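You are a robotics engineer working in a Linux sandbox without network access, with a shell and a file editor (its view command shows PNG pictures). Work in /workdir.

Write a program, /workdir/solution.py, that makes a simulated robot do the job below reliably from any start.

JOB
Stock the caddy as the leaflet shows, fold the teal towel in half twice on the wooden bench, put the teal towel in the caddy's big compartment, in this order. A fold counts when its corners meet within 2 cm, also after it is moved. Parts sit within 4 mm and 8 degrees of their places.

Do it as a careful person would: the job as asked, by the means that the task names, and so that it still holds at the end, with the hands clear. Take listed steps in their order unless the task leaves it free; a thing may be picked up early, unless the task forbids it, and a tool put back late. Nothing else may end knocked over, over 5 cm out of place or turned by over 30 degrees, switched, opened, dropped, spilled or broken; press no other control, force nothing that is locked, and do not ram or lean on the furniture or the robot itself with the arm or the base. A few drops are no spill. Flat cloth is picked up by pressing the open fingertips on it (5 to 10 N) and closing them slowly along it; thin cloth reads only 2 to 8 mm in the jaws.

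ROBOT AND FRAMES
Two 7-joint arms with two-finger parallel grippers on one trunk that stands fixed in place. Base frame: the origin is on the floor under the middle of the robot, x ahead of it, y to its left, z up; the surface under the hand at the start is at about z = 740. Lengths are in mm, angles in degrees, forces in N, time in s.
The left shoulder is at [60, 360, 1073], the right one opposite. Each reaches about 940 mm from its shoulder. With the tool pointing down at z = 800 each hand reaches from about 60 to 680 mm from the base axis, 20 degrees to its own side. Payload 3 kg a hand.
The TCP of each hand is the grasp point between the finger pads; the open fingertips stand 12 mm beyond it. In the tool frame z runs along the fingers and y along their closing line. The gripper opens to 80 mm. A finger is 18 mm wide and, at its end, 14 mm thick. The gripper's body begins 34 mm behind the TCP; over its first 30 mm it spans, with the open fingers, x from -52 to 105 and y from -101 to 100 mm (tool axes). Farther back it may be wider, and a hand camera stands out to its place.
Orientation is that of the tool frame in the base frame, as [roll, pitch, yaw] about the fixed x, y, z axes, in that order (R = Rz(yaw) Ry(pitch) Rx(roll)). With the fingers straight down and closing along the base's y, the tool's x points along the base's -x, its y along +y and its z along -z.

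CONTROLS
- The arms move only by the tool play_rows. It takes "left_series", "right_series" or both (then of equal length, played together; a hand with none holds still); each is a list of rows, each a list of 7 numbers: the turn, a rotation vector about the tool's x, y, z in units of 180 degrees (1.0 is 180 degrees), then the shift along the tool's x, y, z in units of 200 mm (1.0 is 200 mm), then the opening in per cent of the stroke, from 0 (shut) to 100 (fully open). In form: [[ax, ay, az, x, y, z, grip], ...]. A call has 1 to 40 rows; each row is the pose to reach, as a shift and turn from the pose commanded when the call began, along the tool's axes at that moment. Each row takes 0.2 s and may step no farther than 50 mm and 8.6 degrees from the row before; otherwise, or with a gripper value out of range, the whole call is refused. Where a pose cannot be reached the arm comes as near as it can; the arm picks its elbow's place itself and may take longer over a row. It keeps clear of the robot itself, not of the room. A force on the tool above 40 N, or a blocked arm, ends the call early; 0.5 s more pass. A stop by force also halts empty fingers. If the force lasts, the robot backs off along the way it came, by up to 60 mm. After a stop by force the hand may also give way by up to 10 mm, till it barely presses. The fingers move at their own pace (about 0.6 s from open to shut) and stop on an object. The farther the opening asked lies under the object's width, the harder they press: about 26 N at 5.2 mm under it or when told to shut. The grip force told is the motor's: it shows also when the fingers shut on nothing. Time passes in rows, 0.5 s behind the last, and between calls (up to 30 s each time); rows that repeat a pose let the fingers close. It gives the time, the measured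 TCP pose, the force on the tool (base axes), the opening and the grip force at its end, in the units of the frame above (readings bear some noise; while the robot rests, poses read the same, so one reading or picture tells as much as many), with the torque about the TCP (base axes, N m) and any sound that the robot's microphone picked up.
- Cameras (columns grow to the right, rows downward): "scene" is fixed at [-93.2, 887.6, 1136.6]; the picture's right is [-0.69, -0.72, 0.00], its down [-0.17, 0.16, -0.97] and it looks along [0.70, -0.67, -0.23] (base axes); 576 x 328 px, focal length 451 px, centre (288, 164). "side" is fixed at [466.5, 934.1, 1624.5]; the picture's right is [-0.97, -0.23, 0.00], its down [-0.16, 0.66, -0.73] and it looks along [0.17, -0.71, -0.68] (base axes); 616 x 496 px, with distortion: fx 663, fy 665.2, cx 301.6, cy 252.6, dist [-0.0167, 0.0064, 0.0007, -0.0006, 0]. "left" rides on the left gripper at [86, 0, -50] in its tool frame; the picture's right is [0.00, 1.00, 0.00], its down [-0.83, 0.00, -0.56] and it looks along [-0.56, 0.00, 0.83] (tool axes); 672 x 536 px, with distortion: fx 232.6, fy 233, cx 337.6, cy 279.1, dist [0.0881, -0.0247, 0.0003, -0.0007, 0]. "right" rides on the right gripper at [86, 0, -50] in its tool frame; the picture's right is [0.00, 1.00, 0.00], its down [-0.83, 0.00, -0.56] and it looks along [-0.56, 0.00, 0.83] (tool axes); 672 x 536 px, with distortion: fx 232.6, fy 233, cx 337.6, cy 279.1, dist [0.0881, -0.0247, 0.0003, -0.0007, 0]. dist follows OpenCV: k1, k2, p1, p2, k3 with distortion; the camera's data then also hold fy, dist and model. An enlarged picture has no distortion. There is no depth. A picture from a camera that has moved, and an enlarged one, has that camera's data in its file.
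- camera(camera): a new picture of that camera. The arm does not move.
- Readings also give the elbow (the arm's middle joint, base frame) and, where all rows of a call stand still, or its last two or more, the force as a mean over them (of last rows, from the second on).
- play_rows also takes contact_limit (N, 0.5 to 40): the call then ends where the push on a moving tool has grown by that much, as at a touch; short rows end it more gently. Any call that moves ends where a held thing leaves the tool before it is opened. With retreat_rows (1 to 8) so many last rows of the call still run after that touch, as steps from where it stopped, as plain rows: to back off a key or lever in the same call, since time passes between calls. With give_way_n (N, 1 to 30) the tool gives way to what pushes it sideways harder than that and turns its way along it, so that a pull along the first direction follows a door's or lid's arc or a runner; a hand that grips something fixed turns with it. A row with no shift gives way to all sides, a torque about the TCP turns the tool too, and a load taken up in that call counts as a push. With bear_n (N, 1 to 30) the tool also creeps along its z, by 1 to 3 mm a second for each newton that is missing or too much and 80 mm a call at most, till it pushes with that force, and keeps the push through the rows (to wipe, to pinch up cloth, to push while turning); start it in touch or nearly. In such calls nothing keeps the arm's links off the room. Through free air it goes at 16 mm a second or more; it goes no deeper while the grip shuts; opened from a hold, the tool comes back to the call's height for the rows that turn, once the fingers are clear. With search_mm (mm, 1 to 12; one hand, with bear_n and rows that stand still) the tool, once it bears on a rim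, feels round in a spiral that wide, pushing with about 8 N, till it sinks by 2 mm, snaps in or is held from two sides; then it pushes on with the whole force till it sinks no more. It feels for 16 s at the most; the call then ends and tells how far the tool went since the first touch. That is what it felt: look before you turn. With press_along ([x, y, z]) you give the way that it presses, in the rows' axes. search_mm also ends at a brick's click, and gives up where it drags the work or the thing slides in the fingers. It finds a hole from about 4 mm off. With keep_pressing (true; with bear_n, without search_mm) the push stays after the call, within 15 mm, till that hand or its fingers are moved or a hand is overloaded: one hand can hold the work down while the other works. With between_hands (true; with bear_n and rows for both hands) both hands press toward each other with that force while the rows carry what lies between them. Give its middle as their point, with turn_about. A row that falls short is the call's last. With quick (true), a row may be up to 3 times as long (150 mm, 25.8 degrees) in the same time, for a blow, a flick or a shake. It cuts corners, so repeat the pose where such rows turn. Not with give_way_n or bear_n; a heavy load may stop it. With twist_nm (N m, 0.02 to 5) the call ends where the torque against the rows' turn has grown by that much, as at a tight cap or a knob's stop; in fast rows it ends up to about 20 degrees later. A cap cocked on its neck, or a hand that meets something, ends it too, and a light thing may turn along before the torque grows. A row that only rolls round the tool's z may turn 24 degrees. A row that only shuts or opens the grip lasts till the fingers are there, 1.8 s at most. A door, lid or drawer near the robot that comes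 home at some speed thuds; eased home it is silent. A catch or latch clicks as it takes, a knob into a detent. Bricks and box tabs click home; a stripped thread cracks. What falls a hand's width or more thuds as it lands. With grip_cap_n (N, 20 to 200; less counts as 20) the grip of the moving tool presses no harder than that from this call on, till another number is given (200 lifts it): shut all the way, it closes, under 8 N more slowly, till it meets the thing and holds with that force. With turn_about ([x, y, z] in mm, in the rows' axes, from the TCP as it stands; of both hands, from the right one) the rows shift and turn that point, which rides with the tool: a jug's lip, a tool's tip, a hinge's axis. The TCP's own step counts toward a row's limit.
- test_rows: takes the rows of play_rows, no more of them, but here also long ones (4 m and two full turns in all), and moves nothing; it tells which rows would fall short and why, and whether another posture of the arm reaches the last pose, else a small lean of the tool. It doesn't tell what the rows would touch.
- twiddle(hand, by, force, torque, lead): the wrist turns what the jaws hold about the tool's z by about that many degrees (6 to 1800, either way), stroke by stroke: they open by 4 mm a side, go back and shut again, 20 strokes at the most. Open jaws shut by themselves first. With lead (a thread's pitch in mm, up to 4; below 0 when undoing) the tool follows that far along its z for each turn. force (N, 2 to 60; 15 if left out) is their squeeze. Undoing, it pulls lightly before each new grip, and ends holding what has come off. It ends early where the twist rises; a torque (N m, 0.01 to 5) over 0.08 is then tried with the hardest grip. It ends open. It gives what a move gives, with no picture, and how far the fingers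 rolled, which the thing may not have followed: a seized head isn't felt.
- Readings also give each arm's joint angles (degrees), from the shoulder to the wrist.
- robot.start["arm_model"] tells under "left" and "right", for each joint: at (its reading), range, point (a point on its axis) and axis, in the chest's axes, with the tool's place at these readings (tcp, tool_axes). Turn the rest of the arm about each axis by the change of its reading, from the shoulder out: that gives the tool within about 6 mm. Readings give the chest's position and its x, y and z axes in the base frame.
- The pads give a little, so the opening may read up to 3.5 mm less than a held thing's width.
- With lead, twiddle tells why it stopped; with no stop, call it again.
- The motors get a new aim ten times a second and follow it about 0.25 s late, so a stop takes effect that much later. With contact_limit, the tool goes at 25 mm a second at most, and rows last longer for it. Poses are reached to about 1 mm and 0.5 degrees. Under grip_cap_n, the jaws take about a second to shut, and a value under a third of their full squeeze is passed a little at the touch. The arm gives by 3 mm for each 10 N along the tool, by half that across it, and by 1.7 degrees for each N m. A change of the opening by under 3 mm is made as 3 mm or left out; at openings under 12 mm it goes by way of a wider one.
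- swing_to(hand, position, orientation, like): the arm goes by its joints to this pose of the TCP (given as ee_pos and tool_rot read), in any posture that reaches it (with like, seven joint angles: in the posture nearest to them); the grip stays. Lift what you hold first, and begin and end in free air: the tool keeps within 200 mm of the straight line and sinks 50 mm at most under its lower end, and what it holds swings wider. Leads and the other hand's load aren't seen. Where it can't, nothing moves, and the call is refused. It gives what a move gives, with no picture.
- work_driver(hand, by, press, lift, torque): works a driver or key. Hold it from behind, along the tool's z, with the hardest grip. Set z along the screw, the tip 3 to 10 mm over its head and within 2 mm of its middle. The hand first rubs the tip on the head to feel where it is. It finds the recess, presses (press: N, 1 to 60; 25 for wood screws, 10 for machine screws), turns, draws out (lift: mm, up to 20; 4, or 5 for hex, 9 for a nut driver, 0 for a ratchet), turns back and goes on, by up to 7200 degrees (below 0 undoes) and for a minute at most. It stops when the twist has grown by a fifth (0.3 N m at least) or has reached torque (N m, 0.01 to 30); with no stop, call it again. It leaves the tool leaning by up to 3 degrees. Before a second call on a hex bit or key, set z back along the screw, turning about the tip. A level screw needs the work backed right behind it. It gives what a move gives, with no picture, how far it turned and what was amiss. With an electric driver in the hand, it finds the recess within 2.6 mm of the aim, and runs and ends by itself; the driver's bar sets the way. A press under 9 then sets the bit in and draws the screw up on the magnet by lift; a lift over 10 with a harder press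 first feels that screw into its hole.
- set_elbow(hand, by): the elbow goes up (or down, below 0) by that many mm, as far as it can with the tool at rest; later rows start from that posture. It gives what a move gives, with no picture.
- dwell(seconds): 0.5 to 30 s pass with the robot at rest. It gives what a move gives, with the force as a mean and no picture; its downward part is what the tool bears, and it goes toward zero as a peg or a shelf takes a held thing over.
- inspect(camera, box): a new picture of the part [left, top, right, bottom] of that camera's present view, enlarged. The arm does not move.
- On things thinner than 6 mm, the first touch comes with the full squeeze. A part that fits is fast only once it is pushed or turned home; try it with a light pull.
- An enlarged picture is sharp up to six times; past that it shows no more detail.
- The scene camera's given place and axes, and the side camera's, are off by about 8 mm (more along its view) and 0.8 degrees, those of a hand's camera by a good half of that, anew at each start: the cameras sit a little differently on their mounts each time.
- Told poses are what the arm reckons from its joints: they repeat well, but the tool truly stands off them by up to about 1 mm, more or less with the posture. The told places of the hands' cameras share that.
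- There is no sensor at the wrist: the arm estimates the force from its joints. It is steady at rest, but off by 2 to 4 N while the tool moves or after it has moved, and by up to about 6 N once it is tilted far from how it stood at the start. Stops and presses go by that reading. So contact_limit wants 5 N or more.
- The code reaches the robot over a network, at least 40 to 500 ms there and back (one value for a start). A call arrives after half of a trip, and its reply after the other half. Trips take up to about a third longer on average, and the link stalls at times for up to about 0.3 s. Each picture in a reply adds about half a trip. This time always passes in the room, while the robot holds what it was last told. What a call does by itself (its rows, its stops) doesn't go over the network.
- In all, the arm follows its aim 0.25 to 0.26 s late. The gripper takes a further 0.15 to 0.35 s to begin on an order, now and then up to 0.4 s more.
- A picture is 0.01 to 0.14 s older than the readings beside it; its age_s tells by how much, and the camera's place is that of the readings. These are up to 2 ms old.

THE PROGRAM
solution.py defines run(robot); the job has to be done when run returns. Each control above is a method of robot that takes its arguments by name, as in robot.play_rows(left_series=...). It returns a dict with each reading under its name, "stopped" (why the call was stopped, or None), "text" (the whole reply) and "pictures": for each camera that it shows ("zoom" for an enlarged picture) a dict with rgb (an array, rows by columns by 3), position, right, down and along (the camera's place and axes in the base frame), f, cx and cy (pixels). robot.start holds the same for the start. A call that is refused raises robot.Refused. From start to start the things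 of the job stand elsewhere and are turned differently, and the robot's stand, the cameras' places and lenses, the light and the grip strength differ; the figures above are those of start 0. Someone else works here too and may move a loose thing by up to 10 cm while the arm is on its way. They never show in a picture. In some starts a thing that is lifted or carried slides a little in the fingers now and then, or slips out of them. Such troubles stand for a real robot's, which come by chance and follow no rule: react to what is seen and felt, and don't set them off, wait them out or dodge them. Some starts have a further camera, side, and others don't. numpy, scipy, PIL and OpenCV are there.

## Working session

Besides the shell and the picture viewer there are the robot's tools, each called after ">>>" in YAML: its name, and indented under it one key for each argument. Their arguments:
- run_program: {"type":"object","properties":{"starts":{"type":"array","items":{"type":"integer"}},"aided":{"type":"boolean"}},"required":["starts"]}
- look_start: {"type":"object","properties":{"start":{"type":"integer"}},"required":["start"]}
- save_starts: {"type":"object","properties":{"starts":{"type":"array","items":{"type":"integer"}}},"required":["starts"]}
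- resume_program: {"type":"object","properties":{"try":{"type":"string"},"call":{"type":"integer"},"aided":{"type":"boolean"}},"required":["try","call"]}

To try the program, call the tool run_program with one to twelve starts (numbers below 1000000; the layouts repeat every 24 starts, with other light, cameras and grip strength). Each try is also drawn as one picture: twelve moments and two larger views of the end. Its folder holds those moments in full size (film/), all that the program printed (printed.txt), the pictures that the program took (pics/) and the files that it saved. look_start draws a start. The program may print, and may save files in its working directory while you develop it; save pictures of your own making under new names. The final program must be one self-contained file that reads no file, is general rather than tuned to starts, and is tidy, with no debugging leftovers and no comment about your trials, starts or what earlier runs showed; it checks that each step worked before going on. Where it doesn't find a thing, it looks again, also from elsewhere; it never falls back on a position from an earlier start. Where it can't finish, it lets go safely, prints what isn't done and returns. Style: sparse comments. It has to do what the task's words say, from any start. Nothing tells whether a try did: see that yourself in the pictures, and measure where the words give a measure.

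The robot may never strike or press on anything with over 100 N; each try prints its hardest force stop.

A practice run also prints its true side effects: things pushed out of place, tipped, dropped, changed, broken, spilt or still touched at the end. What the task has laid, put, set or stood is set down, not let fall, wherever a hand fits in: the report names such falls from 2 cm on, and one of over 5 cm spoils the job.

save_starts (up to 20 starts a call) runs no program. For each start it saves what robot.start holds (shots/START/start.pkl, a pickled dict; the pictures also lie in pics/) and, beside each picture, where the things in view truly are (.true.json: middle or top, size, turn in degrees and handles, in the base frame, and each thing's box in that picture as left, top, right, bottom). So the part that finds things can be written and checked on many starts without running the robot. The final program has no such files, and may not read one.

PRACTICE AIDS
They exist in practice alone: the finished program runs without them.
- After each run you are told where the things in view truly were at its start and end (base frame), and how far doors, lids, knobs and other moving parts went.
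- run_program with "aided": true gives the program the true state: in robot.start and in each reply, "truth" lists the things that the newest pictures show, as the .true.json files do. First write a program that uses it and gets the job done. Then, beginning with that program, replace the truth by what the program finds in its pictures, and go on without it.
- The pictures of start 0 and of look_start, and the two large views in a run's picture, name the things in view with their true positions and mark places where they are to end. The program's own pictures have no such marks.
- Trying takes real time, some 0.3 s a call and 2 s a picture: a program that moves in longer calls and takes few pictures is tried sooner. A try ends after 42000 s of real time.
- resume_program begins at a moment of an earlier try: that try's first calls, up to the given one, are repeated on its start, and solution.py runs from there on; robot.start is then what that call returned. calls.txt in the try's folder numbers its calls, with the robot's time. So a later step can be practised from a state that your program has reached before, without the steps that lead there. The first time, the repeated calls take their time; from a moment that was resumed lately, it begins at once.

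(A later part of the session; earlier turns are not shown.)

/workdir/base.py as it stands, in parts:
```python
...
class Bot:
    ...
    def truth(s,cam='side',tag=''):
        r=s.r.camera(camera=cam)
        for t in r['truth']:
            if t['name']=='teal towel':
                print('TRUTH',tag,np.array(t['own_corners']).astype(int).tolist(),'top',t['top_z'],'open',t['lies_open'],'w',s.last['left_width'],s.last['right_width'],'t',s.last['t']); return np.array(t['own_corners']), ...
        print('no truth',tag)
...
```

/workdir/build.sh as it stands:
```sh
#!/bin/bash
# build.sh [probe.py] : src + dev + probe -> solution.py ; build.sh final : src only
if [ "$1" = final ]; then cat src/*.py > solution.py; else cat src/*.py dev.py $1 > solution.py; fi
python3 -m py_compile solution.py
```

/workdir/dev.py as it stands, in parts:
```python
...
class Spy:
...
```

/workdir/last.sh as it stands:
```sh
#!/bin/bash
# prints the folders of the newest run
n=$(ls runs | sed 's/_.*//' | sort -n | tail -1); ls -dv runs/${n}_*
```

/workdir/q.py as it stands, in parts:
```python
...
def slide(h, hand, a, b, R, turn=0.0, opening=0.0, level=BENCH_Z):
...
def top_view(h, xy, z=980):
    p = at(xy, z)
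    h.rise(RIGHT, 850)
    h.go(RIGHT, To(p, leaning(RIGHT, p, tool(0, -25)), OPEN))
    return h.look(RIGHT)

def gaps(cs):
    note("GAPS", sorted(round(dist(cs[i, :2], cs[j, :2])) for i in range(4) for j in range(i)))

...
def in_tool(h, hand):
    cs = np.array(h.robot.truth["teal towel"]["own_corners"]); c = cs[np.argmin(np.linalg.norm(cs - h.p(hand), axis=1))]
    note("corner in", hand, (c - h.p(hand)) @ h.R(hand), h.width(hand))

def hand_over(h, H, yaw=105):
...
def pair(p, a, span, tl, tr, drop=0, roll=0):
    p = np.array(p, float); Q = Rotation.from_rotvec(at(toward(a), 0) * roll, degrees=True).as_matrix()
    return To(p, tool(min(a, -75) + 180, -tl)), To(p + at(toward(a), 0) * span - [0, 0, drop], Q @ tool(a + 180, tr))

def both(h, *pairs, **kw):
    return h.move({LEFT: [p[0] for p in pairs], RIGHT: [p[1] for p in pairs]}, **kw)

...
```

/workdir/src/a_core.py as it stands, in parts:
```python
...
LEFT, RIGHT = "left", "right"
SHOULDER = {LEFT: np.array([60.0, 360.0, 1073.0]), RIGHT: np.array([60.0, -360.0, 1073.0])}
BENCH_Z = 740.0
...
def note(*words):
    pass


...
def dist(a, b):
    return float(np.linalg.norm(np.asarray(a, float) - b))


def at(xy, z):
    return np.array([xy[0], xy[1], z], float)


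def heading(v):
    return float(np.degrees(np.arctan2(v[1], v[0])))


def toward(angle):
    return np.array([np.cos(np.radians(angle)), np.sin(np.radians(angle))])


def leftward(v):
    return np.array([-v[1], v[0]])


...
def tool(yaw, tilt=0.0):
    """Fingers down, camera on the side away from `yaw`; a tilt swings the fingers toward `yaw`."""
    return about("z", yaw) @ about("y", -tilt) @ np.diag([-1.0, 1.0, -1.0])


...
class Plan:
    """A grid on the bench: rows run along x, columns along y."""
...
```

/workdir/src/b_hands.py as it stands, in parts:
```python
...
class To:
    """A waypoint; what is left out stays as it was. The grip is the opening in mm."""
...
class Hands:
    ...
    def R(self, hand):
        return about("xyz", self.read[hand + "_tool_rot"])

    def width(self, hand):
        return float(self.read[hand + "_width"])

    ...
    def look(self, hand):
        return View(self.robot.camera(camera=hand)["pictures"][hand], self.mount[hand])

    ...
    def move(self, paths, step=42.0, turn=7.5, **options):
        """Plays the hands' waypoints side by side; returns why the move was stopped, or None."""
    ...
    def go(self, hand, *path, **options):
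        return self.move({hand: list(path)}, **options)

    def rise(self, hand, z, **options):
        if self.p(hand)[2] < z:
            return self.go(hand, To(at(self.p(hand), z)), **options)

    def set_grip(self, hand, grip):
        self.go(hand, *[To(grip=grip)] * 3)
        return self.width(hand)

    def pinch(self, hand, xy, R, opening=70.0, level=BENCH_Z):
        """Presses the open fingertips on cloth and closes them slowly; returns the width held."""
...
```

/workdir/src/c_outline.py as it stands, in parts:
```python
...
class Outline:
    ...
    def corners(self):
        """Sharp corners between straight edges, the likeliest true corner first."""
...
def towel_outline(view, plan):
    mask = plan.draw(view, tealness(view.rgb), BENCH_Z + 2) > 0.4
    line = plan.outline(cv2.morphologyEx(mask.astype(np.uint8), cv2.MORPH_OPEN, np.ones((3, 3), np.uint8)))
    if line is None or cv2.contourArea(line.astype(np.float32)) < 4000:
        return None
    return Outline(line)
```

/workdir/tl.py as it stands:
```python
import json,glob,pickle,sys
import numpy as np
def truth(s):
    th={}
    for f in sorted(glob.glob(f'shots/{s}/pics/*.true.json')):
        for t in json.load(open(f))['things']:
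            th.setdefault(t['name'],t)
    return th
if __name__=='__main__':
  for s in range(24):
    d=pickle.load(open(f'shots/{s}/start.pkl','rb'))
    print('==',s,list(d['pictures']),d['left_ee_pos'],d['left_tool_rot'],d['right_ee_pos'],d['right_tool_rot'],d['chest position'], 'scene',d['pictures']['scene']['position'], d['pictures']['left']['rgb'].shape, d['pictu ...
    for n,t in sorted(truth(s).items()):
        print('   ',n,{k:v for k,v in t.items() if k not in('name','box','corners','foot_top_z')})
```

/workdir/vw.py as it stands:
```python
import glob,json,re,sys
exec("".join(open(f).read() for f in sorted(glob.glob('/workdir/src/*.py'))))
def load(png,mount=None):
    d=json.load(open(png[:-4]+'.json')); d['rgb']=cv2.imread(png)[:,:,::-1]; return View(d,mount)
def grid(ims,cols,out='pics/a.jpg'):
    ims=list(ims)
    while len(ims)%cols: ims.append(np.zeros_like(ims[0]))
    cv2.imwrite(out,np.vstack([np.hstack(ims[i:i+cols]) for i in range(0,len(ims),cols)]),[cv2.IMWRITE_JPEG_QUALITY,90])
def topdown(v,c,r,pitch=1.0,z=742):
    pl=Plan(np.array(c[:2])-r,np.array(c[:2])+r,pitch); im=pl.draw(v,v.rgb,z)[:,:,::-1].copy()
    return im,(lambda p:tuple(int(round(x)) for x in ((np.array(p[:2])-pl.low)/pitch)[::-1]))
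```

```bash
cd /workdir && python3 sv.py 5 5; cat $(./last.sh)/log.txt
```

```text
  3 178.2   TRUTH right [[673,-59,742],[550,-93,831],[504,-316,761],[671,-332,743]] top 831.0 open 0.64
  3 178.2 corner in right [11.8,0.2,-6.2] 2.4
  4 182.7 [-2.1,-11.8,-0.7] [-2.6,10.8,0.6] 2.4 2.7
  5 182.7   TRUTH left [[477,-91,782],[503,-95,1068],[554,-372,1072],[564,-371,780]] top 1072.0 open 0.13
  5 182.7 corner in right [11.9,-0.1,-7.5] 2.7
  7 187.4   TRUTH left [[534,-89,741],[687,-94,913],[690,-378,915],[540,-382,741]] top 915.0 open 0.58
  9 190.3   TRUTH left [[530,-87,741],[562,-94,776],[569,-379,775],[536,-380,741]] top 776.0 open 0.51
  9 190.3 [562,-97,768] [569,-369,765]
 10 195.0 short left [523,-98,828] [526,-88,826] [16,37,28,114,72,16,60]
 14 200.8   TRUTH right [[527,-87,741],[534,-88,750],[550,-369,766],[535,-377,741]] top 766.0 open 0.52
 14 200.8 GAPS [7,17,281,283,289,290]
```

View /workdir/pics/a.jpg

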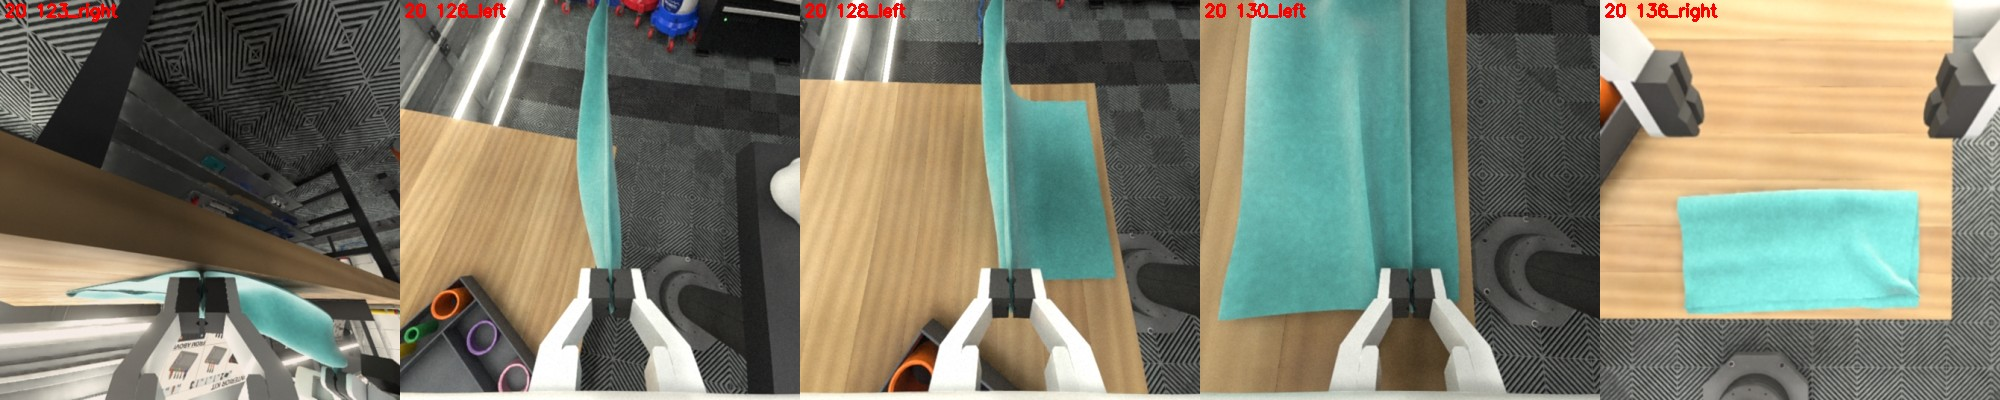

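```bash
cd /workdir
cat >> lq3.py <<'E'

def pat(h, xy, R, opening=0.0, push=7, then=None):
    h.go(RIGHT, To(at(xy, BENCH_Z + 70), R, opening))
    h.go(RIGHT, To(at(xy, BENCH_Z + 21)), step=12)
    down = [float(v) for v in -R[2]]
    h.go(RIGHT, To(), To(), To(), To(), bear_n=push, press_along=down)
    if then:
        h.go(RIGHT, *[To(grip=g) for g in np.linspace(opening, then, 6)], To(), bear_n=push, press_along=down)
    note("pat", h.p(RIGHT))
    h.rise(RIGHT, 810)

def regrip(h, lean=27):
    p = h.p(RIGHT); R = h.R(RIGHT); out = R[:, 0]
    h.go(RIGHT, To(p + [0, 0, 8]), To(grip=50), To(), To(), To(), To(p + [0, 0, 10] + out * 27, tool(heading(-out), lean)), To(), step=12)
    h.set_grip(RIGHT, 0)
    h.look(RIGHT); in_tool(h, RIGHT)
E
cat > q6.py <<'E'
def run(robot):
    robot = Spy(robot); h = Hands(robot)
    c0 = np.array([525., -415.]); x0, y0 = c0
    pat(h, np.array([560, -358.]), tool(45))
    top_view(h, c0 + [80, 100], 880); gaps(np.array(robot.truth["teal towel"]["own_corners"]))
    pat(h, np.array([566, -350.]), tool(45), 4, then=40)
    top_view(h, c0 + [80, 100], 880); gaps(np.array(robot.truth["teal towel"]["own_corners"]))
E
cat lq2.py lq3.py q6.py > q.py && ./build.sh q.py
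```

```text
(no output)
```

>>> resume_program:
  try: "runs/025_start20"
  call: 102
  aided: true

```text
start 20: the program ran to its end; ended at 222 s after 15 calls; force stops 0; side effects: none; picture: runs/026_start20/film.png
truly, at the start (base frame, mm): grey caddy middle [748.0, 154.0, 762.0], turned -124.0 degrees; green brush middle [652.0, 475.0, 758.0], turned -90.0 degrees; red brush middle [652.0, 435.0, 758.0], turned -90.0 degrees; yellow brush middle [652.0, 395.0, 758.0], turned -90.0 degrees; orange bottle middle [855.0, 454.0, 805.0], turned -99.0 degrees; blue bottle middle [858.0, 401.0, 805.0], turned -90.0 degrees; purple jar middle [784.0, 399.0, 768.0], turned -90.0 degrees; pink jar middle [784.0, 471.0, 768.0], turned -90.0 degrees; teal towel middle [675.0, -213.0, 759.0], its own corners [[693.0, -212.0, 741.0], [728.0, -285.0, 741.0], [656.0, -280.0, 775.0], [610.0, -79.0, 741.0]], 32% lying open; wooden bench top [930.0, 200.0, 740.0], turned -90.0 degrees; caddy's big compartment top [744.0, 199.0, 744.0], turned -124.0 degrees
truly, at the end (base frame, mm): grey caddy middle [748.0, 154.0, 762.0], turned -124.0 degrees; green brush middle [652.0, 475.0, 758.0], turned -90.0 degrees; red brush middle [652.0, 435.0, 758.0], turned -90.0 degrees; yellow brush middle [652.0, 395.0, 758.0], turned -90.0 degrees; orange bottle middle [855.0, 454.0, 805.0], turned -99.0 degrees; blue bottle middle [858.0, 401.0, 805.0], turned -90.0 degrees; purple jar middle [784.0, 399.0, 768.0], turned -90.0 degrees; pink jar middle [784.0, 471.0, 768.0], turned -90.0 degrees; teal towel middle [605.0, -229.0, 743.0], its own corners [[527.0, -87.0, 741.0], [534.0, -88.0, 750.0], [547.0, -371.0, 747.0], [537.0, -377.0, 741.0]],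 52% lying open; wooden bench top [930.0, 200.0, 740.0], turned -90.0 degrees; caddy's big compartment top [744.0, 199.0, 744.0], turned -124.0 degrees
```

```bash
cd /workdir && cat $(./last.sh)/log.txt; python3 - <<'E'
exec(open('/workdir/vw.py').read())
fs=['runs/025_start20/pics/136_right.png']+sorted(glob.glob('runs/026_start20/pics/*right.png'))[-2:]
grid([topdown(load(f),(600,-310),110,0.44)[0][::-1,::-1] for f in fs],3)
E
```

```text
  3 206.1 pat [560,-358,755]
  7 210.8   TRUTH right [[527,-87,741],[534,-88,750],[544,-372,745],[535,-377,741]] top 756.0 open 0.52
  7 210.8 GAPS [7,10,284,286,289,290]
 11 218.3 pat [566,-350,755]
 15 222.1   TRUTH right [[527,-87,741],[534,-88,750],[547,-371,747],[537,-377,741]] top 756.0 open 0.52
 15 222.1 GAPS [7,12,283,285,289,290]
```

View /workdir/pics/a.jpg

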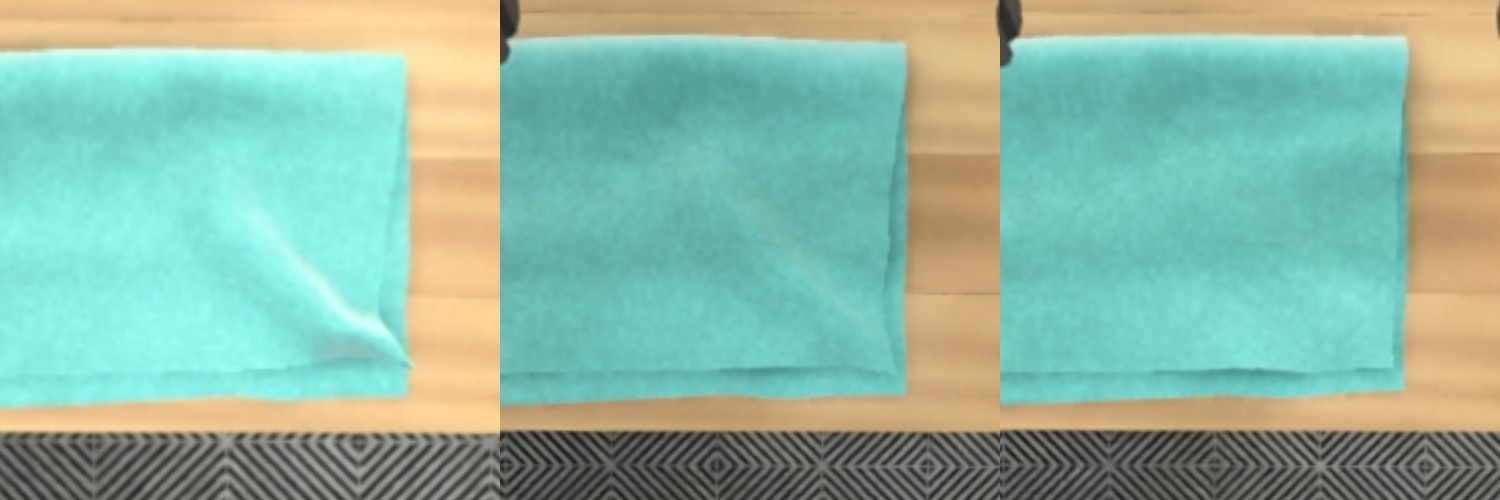

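```bash
cd /workdir
cat > q6.py <<'E'
def run(robot):
    robot = Spy(robot); h = Hands(robot)
    c0 = np.array([525., -415.]); x0, y0 = c0
    slide(h, RIGHT, np.array([604, -232.]), c0 + [185, 235], tool(0), turn=90, opening=76, level=744)
    o = towel_outline(top_view(h, c0 + [150, 200], 960), Plan(c0 - 40, c0 + [450, 400]))
    cs = sorted([c for c in o.corners()], key=lambda c: c["tip"][0])[:2]; L, R = sorted(cs, key=lambda c: -c["tip"][1])
    note(L["tip"], R["tip"]); w = dist(L["tip"], R["tip"])
    h.pinch(RIGHT, L["tip"] + 43 * L["inward"], tool(heading(-L["inward"]) % 360), 68, 744)
    h.look(RIGHT)
    hand_over(h, at(c0 + [30, 310], 795))
    o = towel_outline(top_view(h, c0 + [130, 150], 960), Plan(c0 - 60, c0 + [450, 400]))
    R = min(o.corners(), key=lambda c: dist(c["tip"], R["tip"])); note(R["tip"], heading(R["inward"]))
    h.pinch(RIGHT, R["tip"] + 43 * R["inward"], tool(heading(R["inward"])), 68, 744)
    regrip(h)
    yl = y0 + 310; s = w - 27
    def pr(p, a, tl, tr, drop=0, yaw=88):
        L, R = pair(p, a, s, tl, 0, drop); R.R = tool(a + 90 + yaw, tr); return L, R
    both(h, pr([x0 + 20, yl, 850], -80, 55, 15, 10), pr([x0 - 20, yl, 1060], -85, 52, 5), step=30)
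    note(h.read["left_ft_force"], h.read["right_ft_force"], h.width(LEFT), h.width(RIGHT)); h.look(LEFT)
    both(h, pr([x0 - 80, yl, 1060], -88, 52, 5), pr([x0 - 80, yl, 910], -90, 50, 5), pr([x0 + 30, yl, 910], -90, 50, 5), pr([x0 + 165, yl, 910], -90, 50, 5), step=30)
    h.look(LEFT)
    cs = np.array(robot.truth["teal towel"]["own_corners"]); A = cs[np.argsort(cs[:, 2])[:2], :2].mean(0)
    a = -90; u = toward(a); v = leftward(u)
    L = A - (w - 10) * u + 20 * v
    both(h, pr(at(L + 95 * v, 850), a, 48, 5), pr(at(L + 40 * v, 800), a, 47, 5), pr(at(L, 771), a, 45, 5, 4), step=20)
    h.look(LEFT); note(h.p(LEFT), h.p(RIGHT))
    h.move({k: [To(grip=26)] * 3 + [To(h.p(k) + at(-32 * v, 0)), To(h.p(k) + at(-40 * v, 60))] for k in SHOULDER}, step=20)
    h.go(LEFT, To([x0 - 10, y0 + 520, 1000]))
    top_view(h, c0 + [90, 230], 900); gaps(np.array(robot.truth["teal towel"]["own_corners"]))
E
cat lq2.py lq3.py q6.py > q.py && ./build.sh q.py
```

```text
(no output)
```

>>> resume_program:
  try: "runs/026_start20"
  call: 109
  aided: true

```text
start 20: the program ran to its end; ended at 287 s after 40 calls; force stops 1, the hardest at 40 N; side effects: kit towel on the floor; picture: runs/027_start20/film.png
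truly, at the start (base frame, mm): grey caddy middle [748.0, 154.0, 762.0], turned -124.0 degrees; green brush middle [652.0, 475.0, 758.0], turned -90.0 degrees; red brush middle [652.0, 435.0, 758.0], turned -90.0 degrees; yellow brush middle [652.0, 395.0, 758.0], turned -90.0 degrees; orange bottle middle [855.0, 454.0, 805.0], turned -99.0 degrees; blue bottle middle [858.0, 401.0, 805.0], turned -90.0 degrees; purple jar middle [784.0, 399.0, 768.0], turned -90.0 degrees; pink jar middle [784.0, 471.0, 768.0], turned -90.0 degrees; teal towel middle [675.0, -213.0, 759.0], its own corners [[693.0, -212.0, 741.0], [728.0, -285.0, 741.0], [656.0, -280.0, 775.0], [610.0, -79.0, 741.0]], 32% lying open; wooden bench top [930.0, 200.0, 740.0], turned -90.0 degrees; caddy's big compartment top [744.0, 199.0, 744.0], turned -124.0 degrees
truly, at the end (base frame, mm): grey caddy middle [748.0, 154.0, 762.0], turned -124.0 degrees; green brush middle [652.0, 475.0, 758.0], turned -90.0 degrees; red brush middle [652.0, 435.0, 758.0], turned -90.0 degrees; yellow brush middle [652.0, 395.0, 758.0], turned -90.0 degrees; orange bottle middle [855.0, 454.0, 805.0], turned -99.0 degrees; blue bottle middle [858.0, 401.0, 805.0], turned -90.0 degrees; purple jar middle [784.0, 399.0, 768.0], turned -90.0 degrees; pink jar middle [784.0, 471.0, 768.0], turned -90.0 degrees; teal towel middle [476.0, 10.0, 12.0], its own corners [[384.0, -106.0, 1.0], [465.0, 63.0, 6.0], [554.0, -12.0, 2.0], [561.0, 86.0, 1.0]], 36% lying open; wooden bench top [930.0, 200.0, 740.0], turned -90.0 degrees; caddy's big compartment top [744.0, 199.0, 744.0], turned -124.0 degrees
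```

```bash
cd /workdir && python3 sv.py 10 5; cat $(./last.sh)/log.txt
```

```text
  4 220.5 slid [710,-180,754] [-2.9,-2.8,8.8]
  8 225.6   TRUTH right [[563,-254,741],[564,-247,749],[851,-242,745],[856,-251,741]] top 756.0 open 0.52
  8 225.6 [557,-102] [562,-253]
 11 236.1 pinch right [589,-131] 754.6 2.7
 12 236.1   TRUTH right [[562,-227,741],[564,-218,750],[848,-236,745],[854,-245,741]] top 761.0 open 0.47
 16 241.8   TRUTH left [[492,-167,742],[498,-165,753],[775,-237,745],[778,-246,741]] top 807.0 open 0.45
 18 245.4 left holds 2.0
 23 253.2   TRUTH right [[491,-170,737],[496,-165,749],[776,-237,745],[778,-246,741]] top 809.0 open 0.46
 23 253.2 [488,-167] 29.4
 24 255.8 stopped stopped in row 6 (left hand): the force on the tool passed its limit at 40 N (the readings are from after the stop); the commanded pose is now the measured one
 25 257.4 short right [526,-146,761] [533,-150,772] [-120,-36,146,126,51,37,-35]
 26 260.1 pinch right [526,-146] 780.4 0.0
 29 265.6   TRUTH right [[489,-167,736],[492,-165,747],[773,-237,745],[775,-246,741]] top 800.0 open 0.48
 29 265.6 corner in right [31.9,4.2,33.1] 0.0
 30 270.4 short left [505,-105,1060] [513,-111,1063] [14,10,31,120,72,28,80]
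 30 270.4 [-3.8,1.9,-0.8] [0.6,-0.1,-0.2] 2.0 0.0
 31 270.4   TRUTH left [[526,-46,928],[468,-96,940],[502,-166,750],[502,-82,734]] top 1060.0 open 0.15
 33 274.7   TRUTH left [[718,-80,773],[618,-91,799],[485,-195,708],[518,-18,669]] top 908.0 open 0.37
 35 278.6   TRUTH left [[649,35,741],[484,-40,729],[516,-197,673],[524,-4,631]] top 775.0 open 0.26
 35 278.6 [522,35,772] [522,-89,767]
 40 287.2   TRUTH right [[384,-106,1],[465,63,6],[554,-12,2],[561,86,1]] top 40.0 open 0.36
 40 287.2 GAPS [98,99,116,187,194,261]
```

View /workdir/pics/a.jpg

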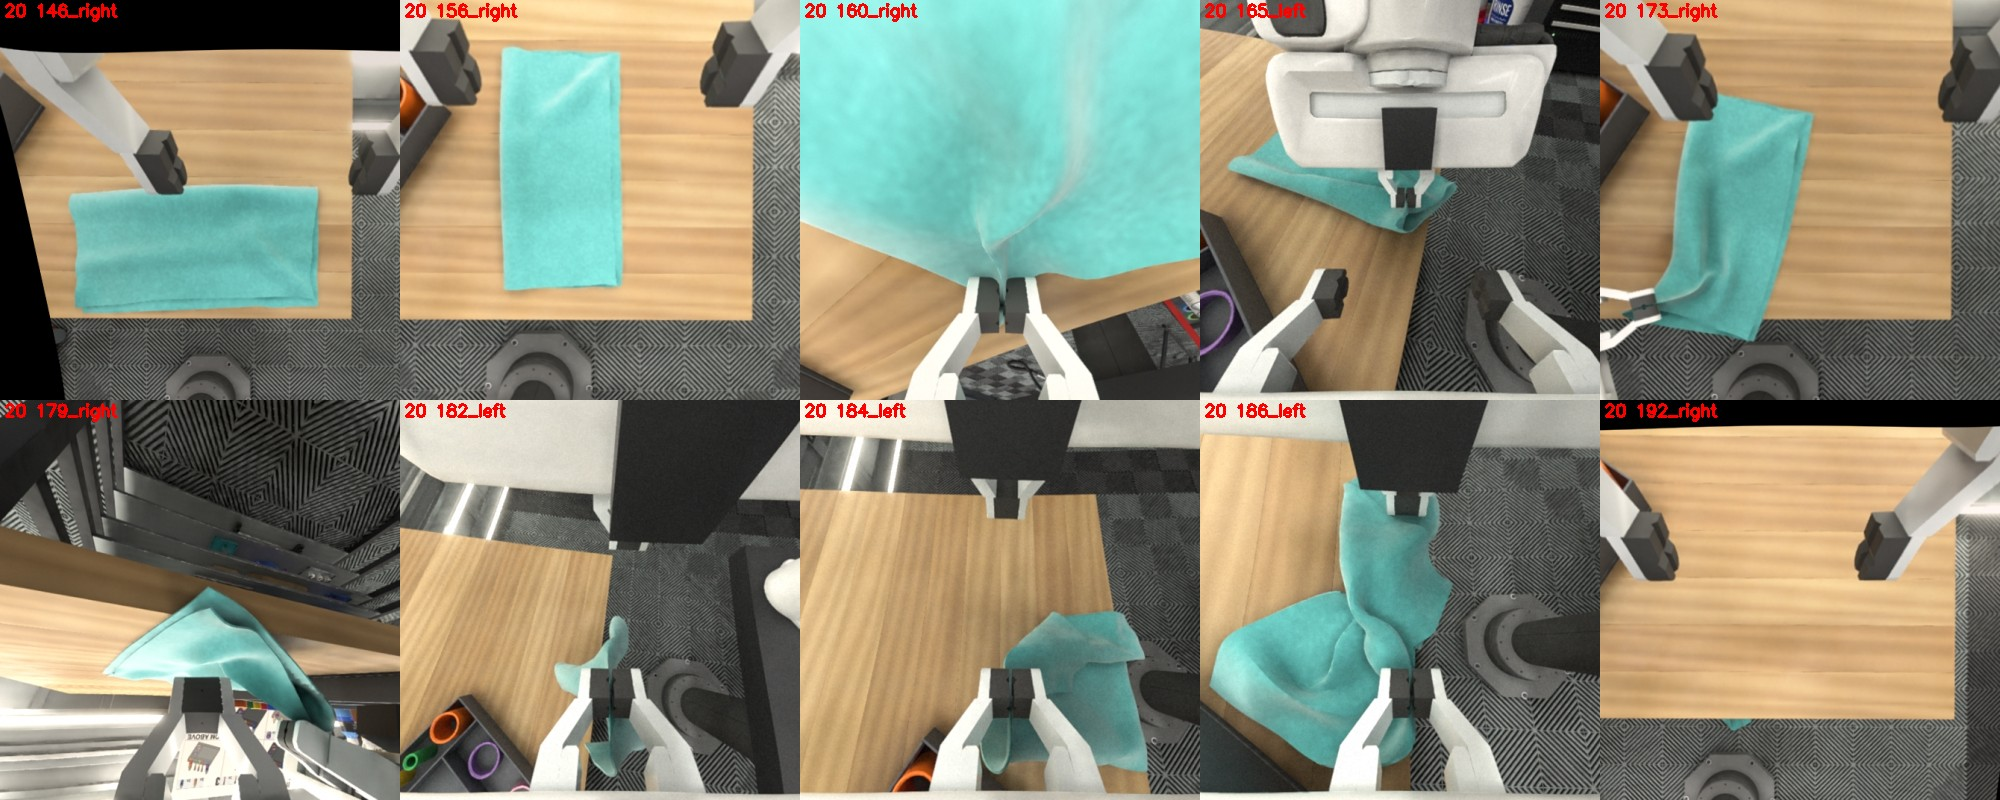

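```bash
cd /workdir && ls && wc -l src/*.py *.py
```

```text
__pycache__
base.py
build.sh
dev.py
ik.py
last.sh
lib4.py
lq1.py
lq2.py
lq3.py
mk.sh
mont.py
p1.py
p2.py
p3.py
p4.py
p5.py
pics
q.py
q1.py
q2.py
q3.py
q4.py
q5.py
q6.py
q_flat.py
runs
shots
show.sh
solution.py
src
start0
sv.py
t_ik.py
t_ik2.py
t_ik3.py
t_lay.py
t_out.py
tl.py
tl2.py
vw.py
  138 src/a_core.py
  123 src/b_hands.py
   82 src/c_outline.py
   72 base.py
   33 dev.py
   38 ik.py
   54 lib4.py
   91 lq1.py
   41 lq2.py
   51 lq3.py
   15 mont.py
   18 p1.py
   26 p2.py
   16 p3.py
   37 p4.py
   56 p5.py
  121 q.py
   95 q1.py
    8 q2.py
   47 q3.py
   24 q4.py
   32 q5.py
   29 q6.py
   26 q_flat.py
  497 solution.py
   19 sv.py
   10 t_ik.py
   17 t_ik2.py
   16 t_ik3.py
   17 t_lay.py
   16 t_out.py
   14 tl.py
    6 tl2.py
   11 vw.py
 1896 total
```

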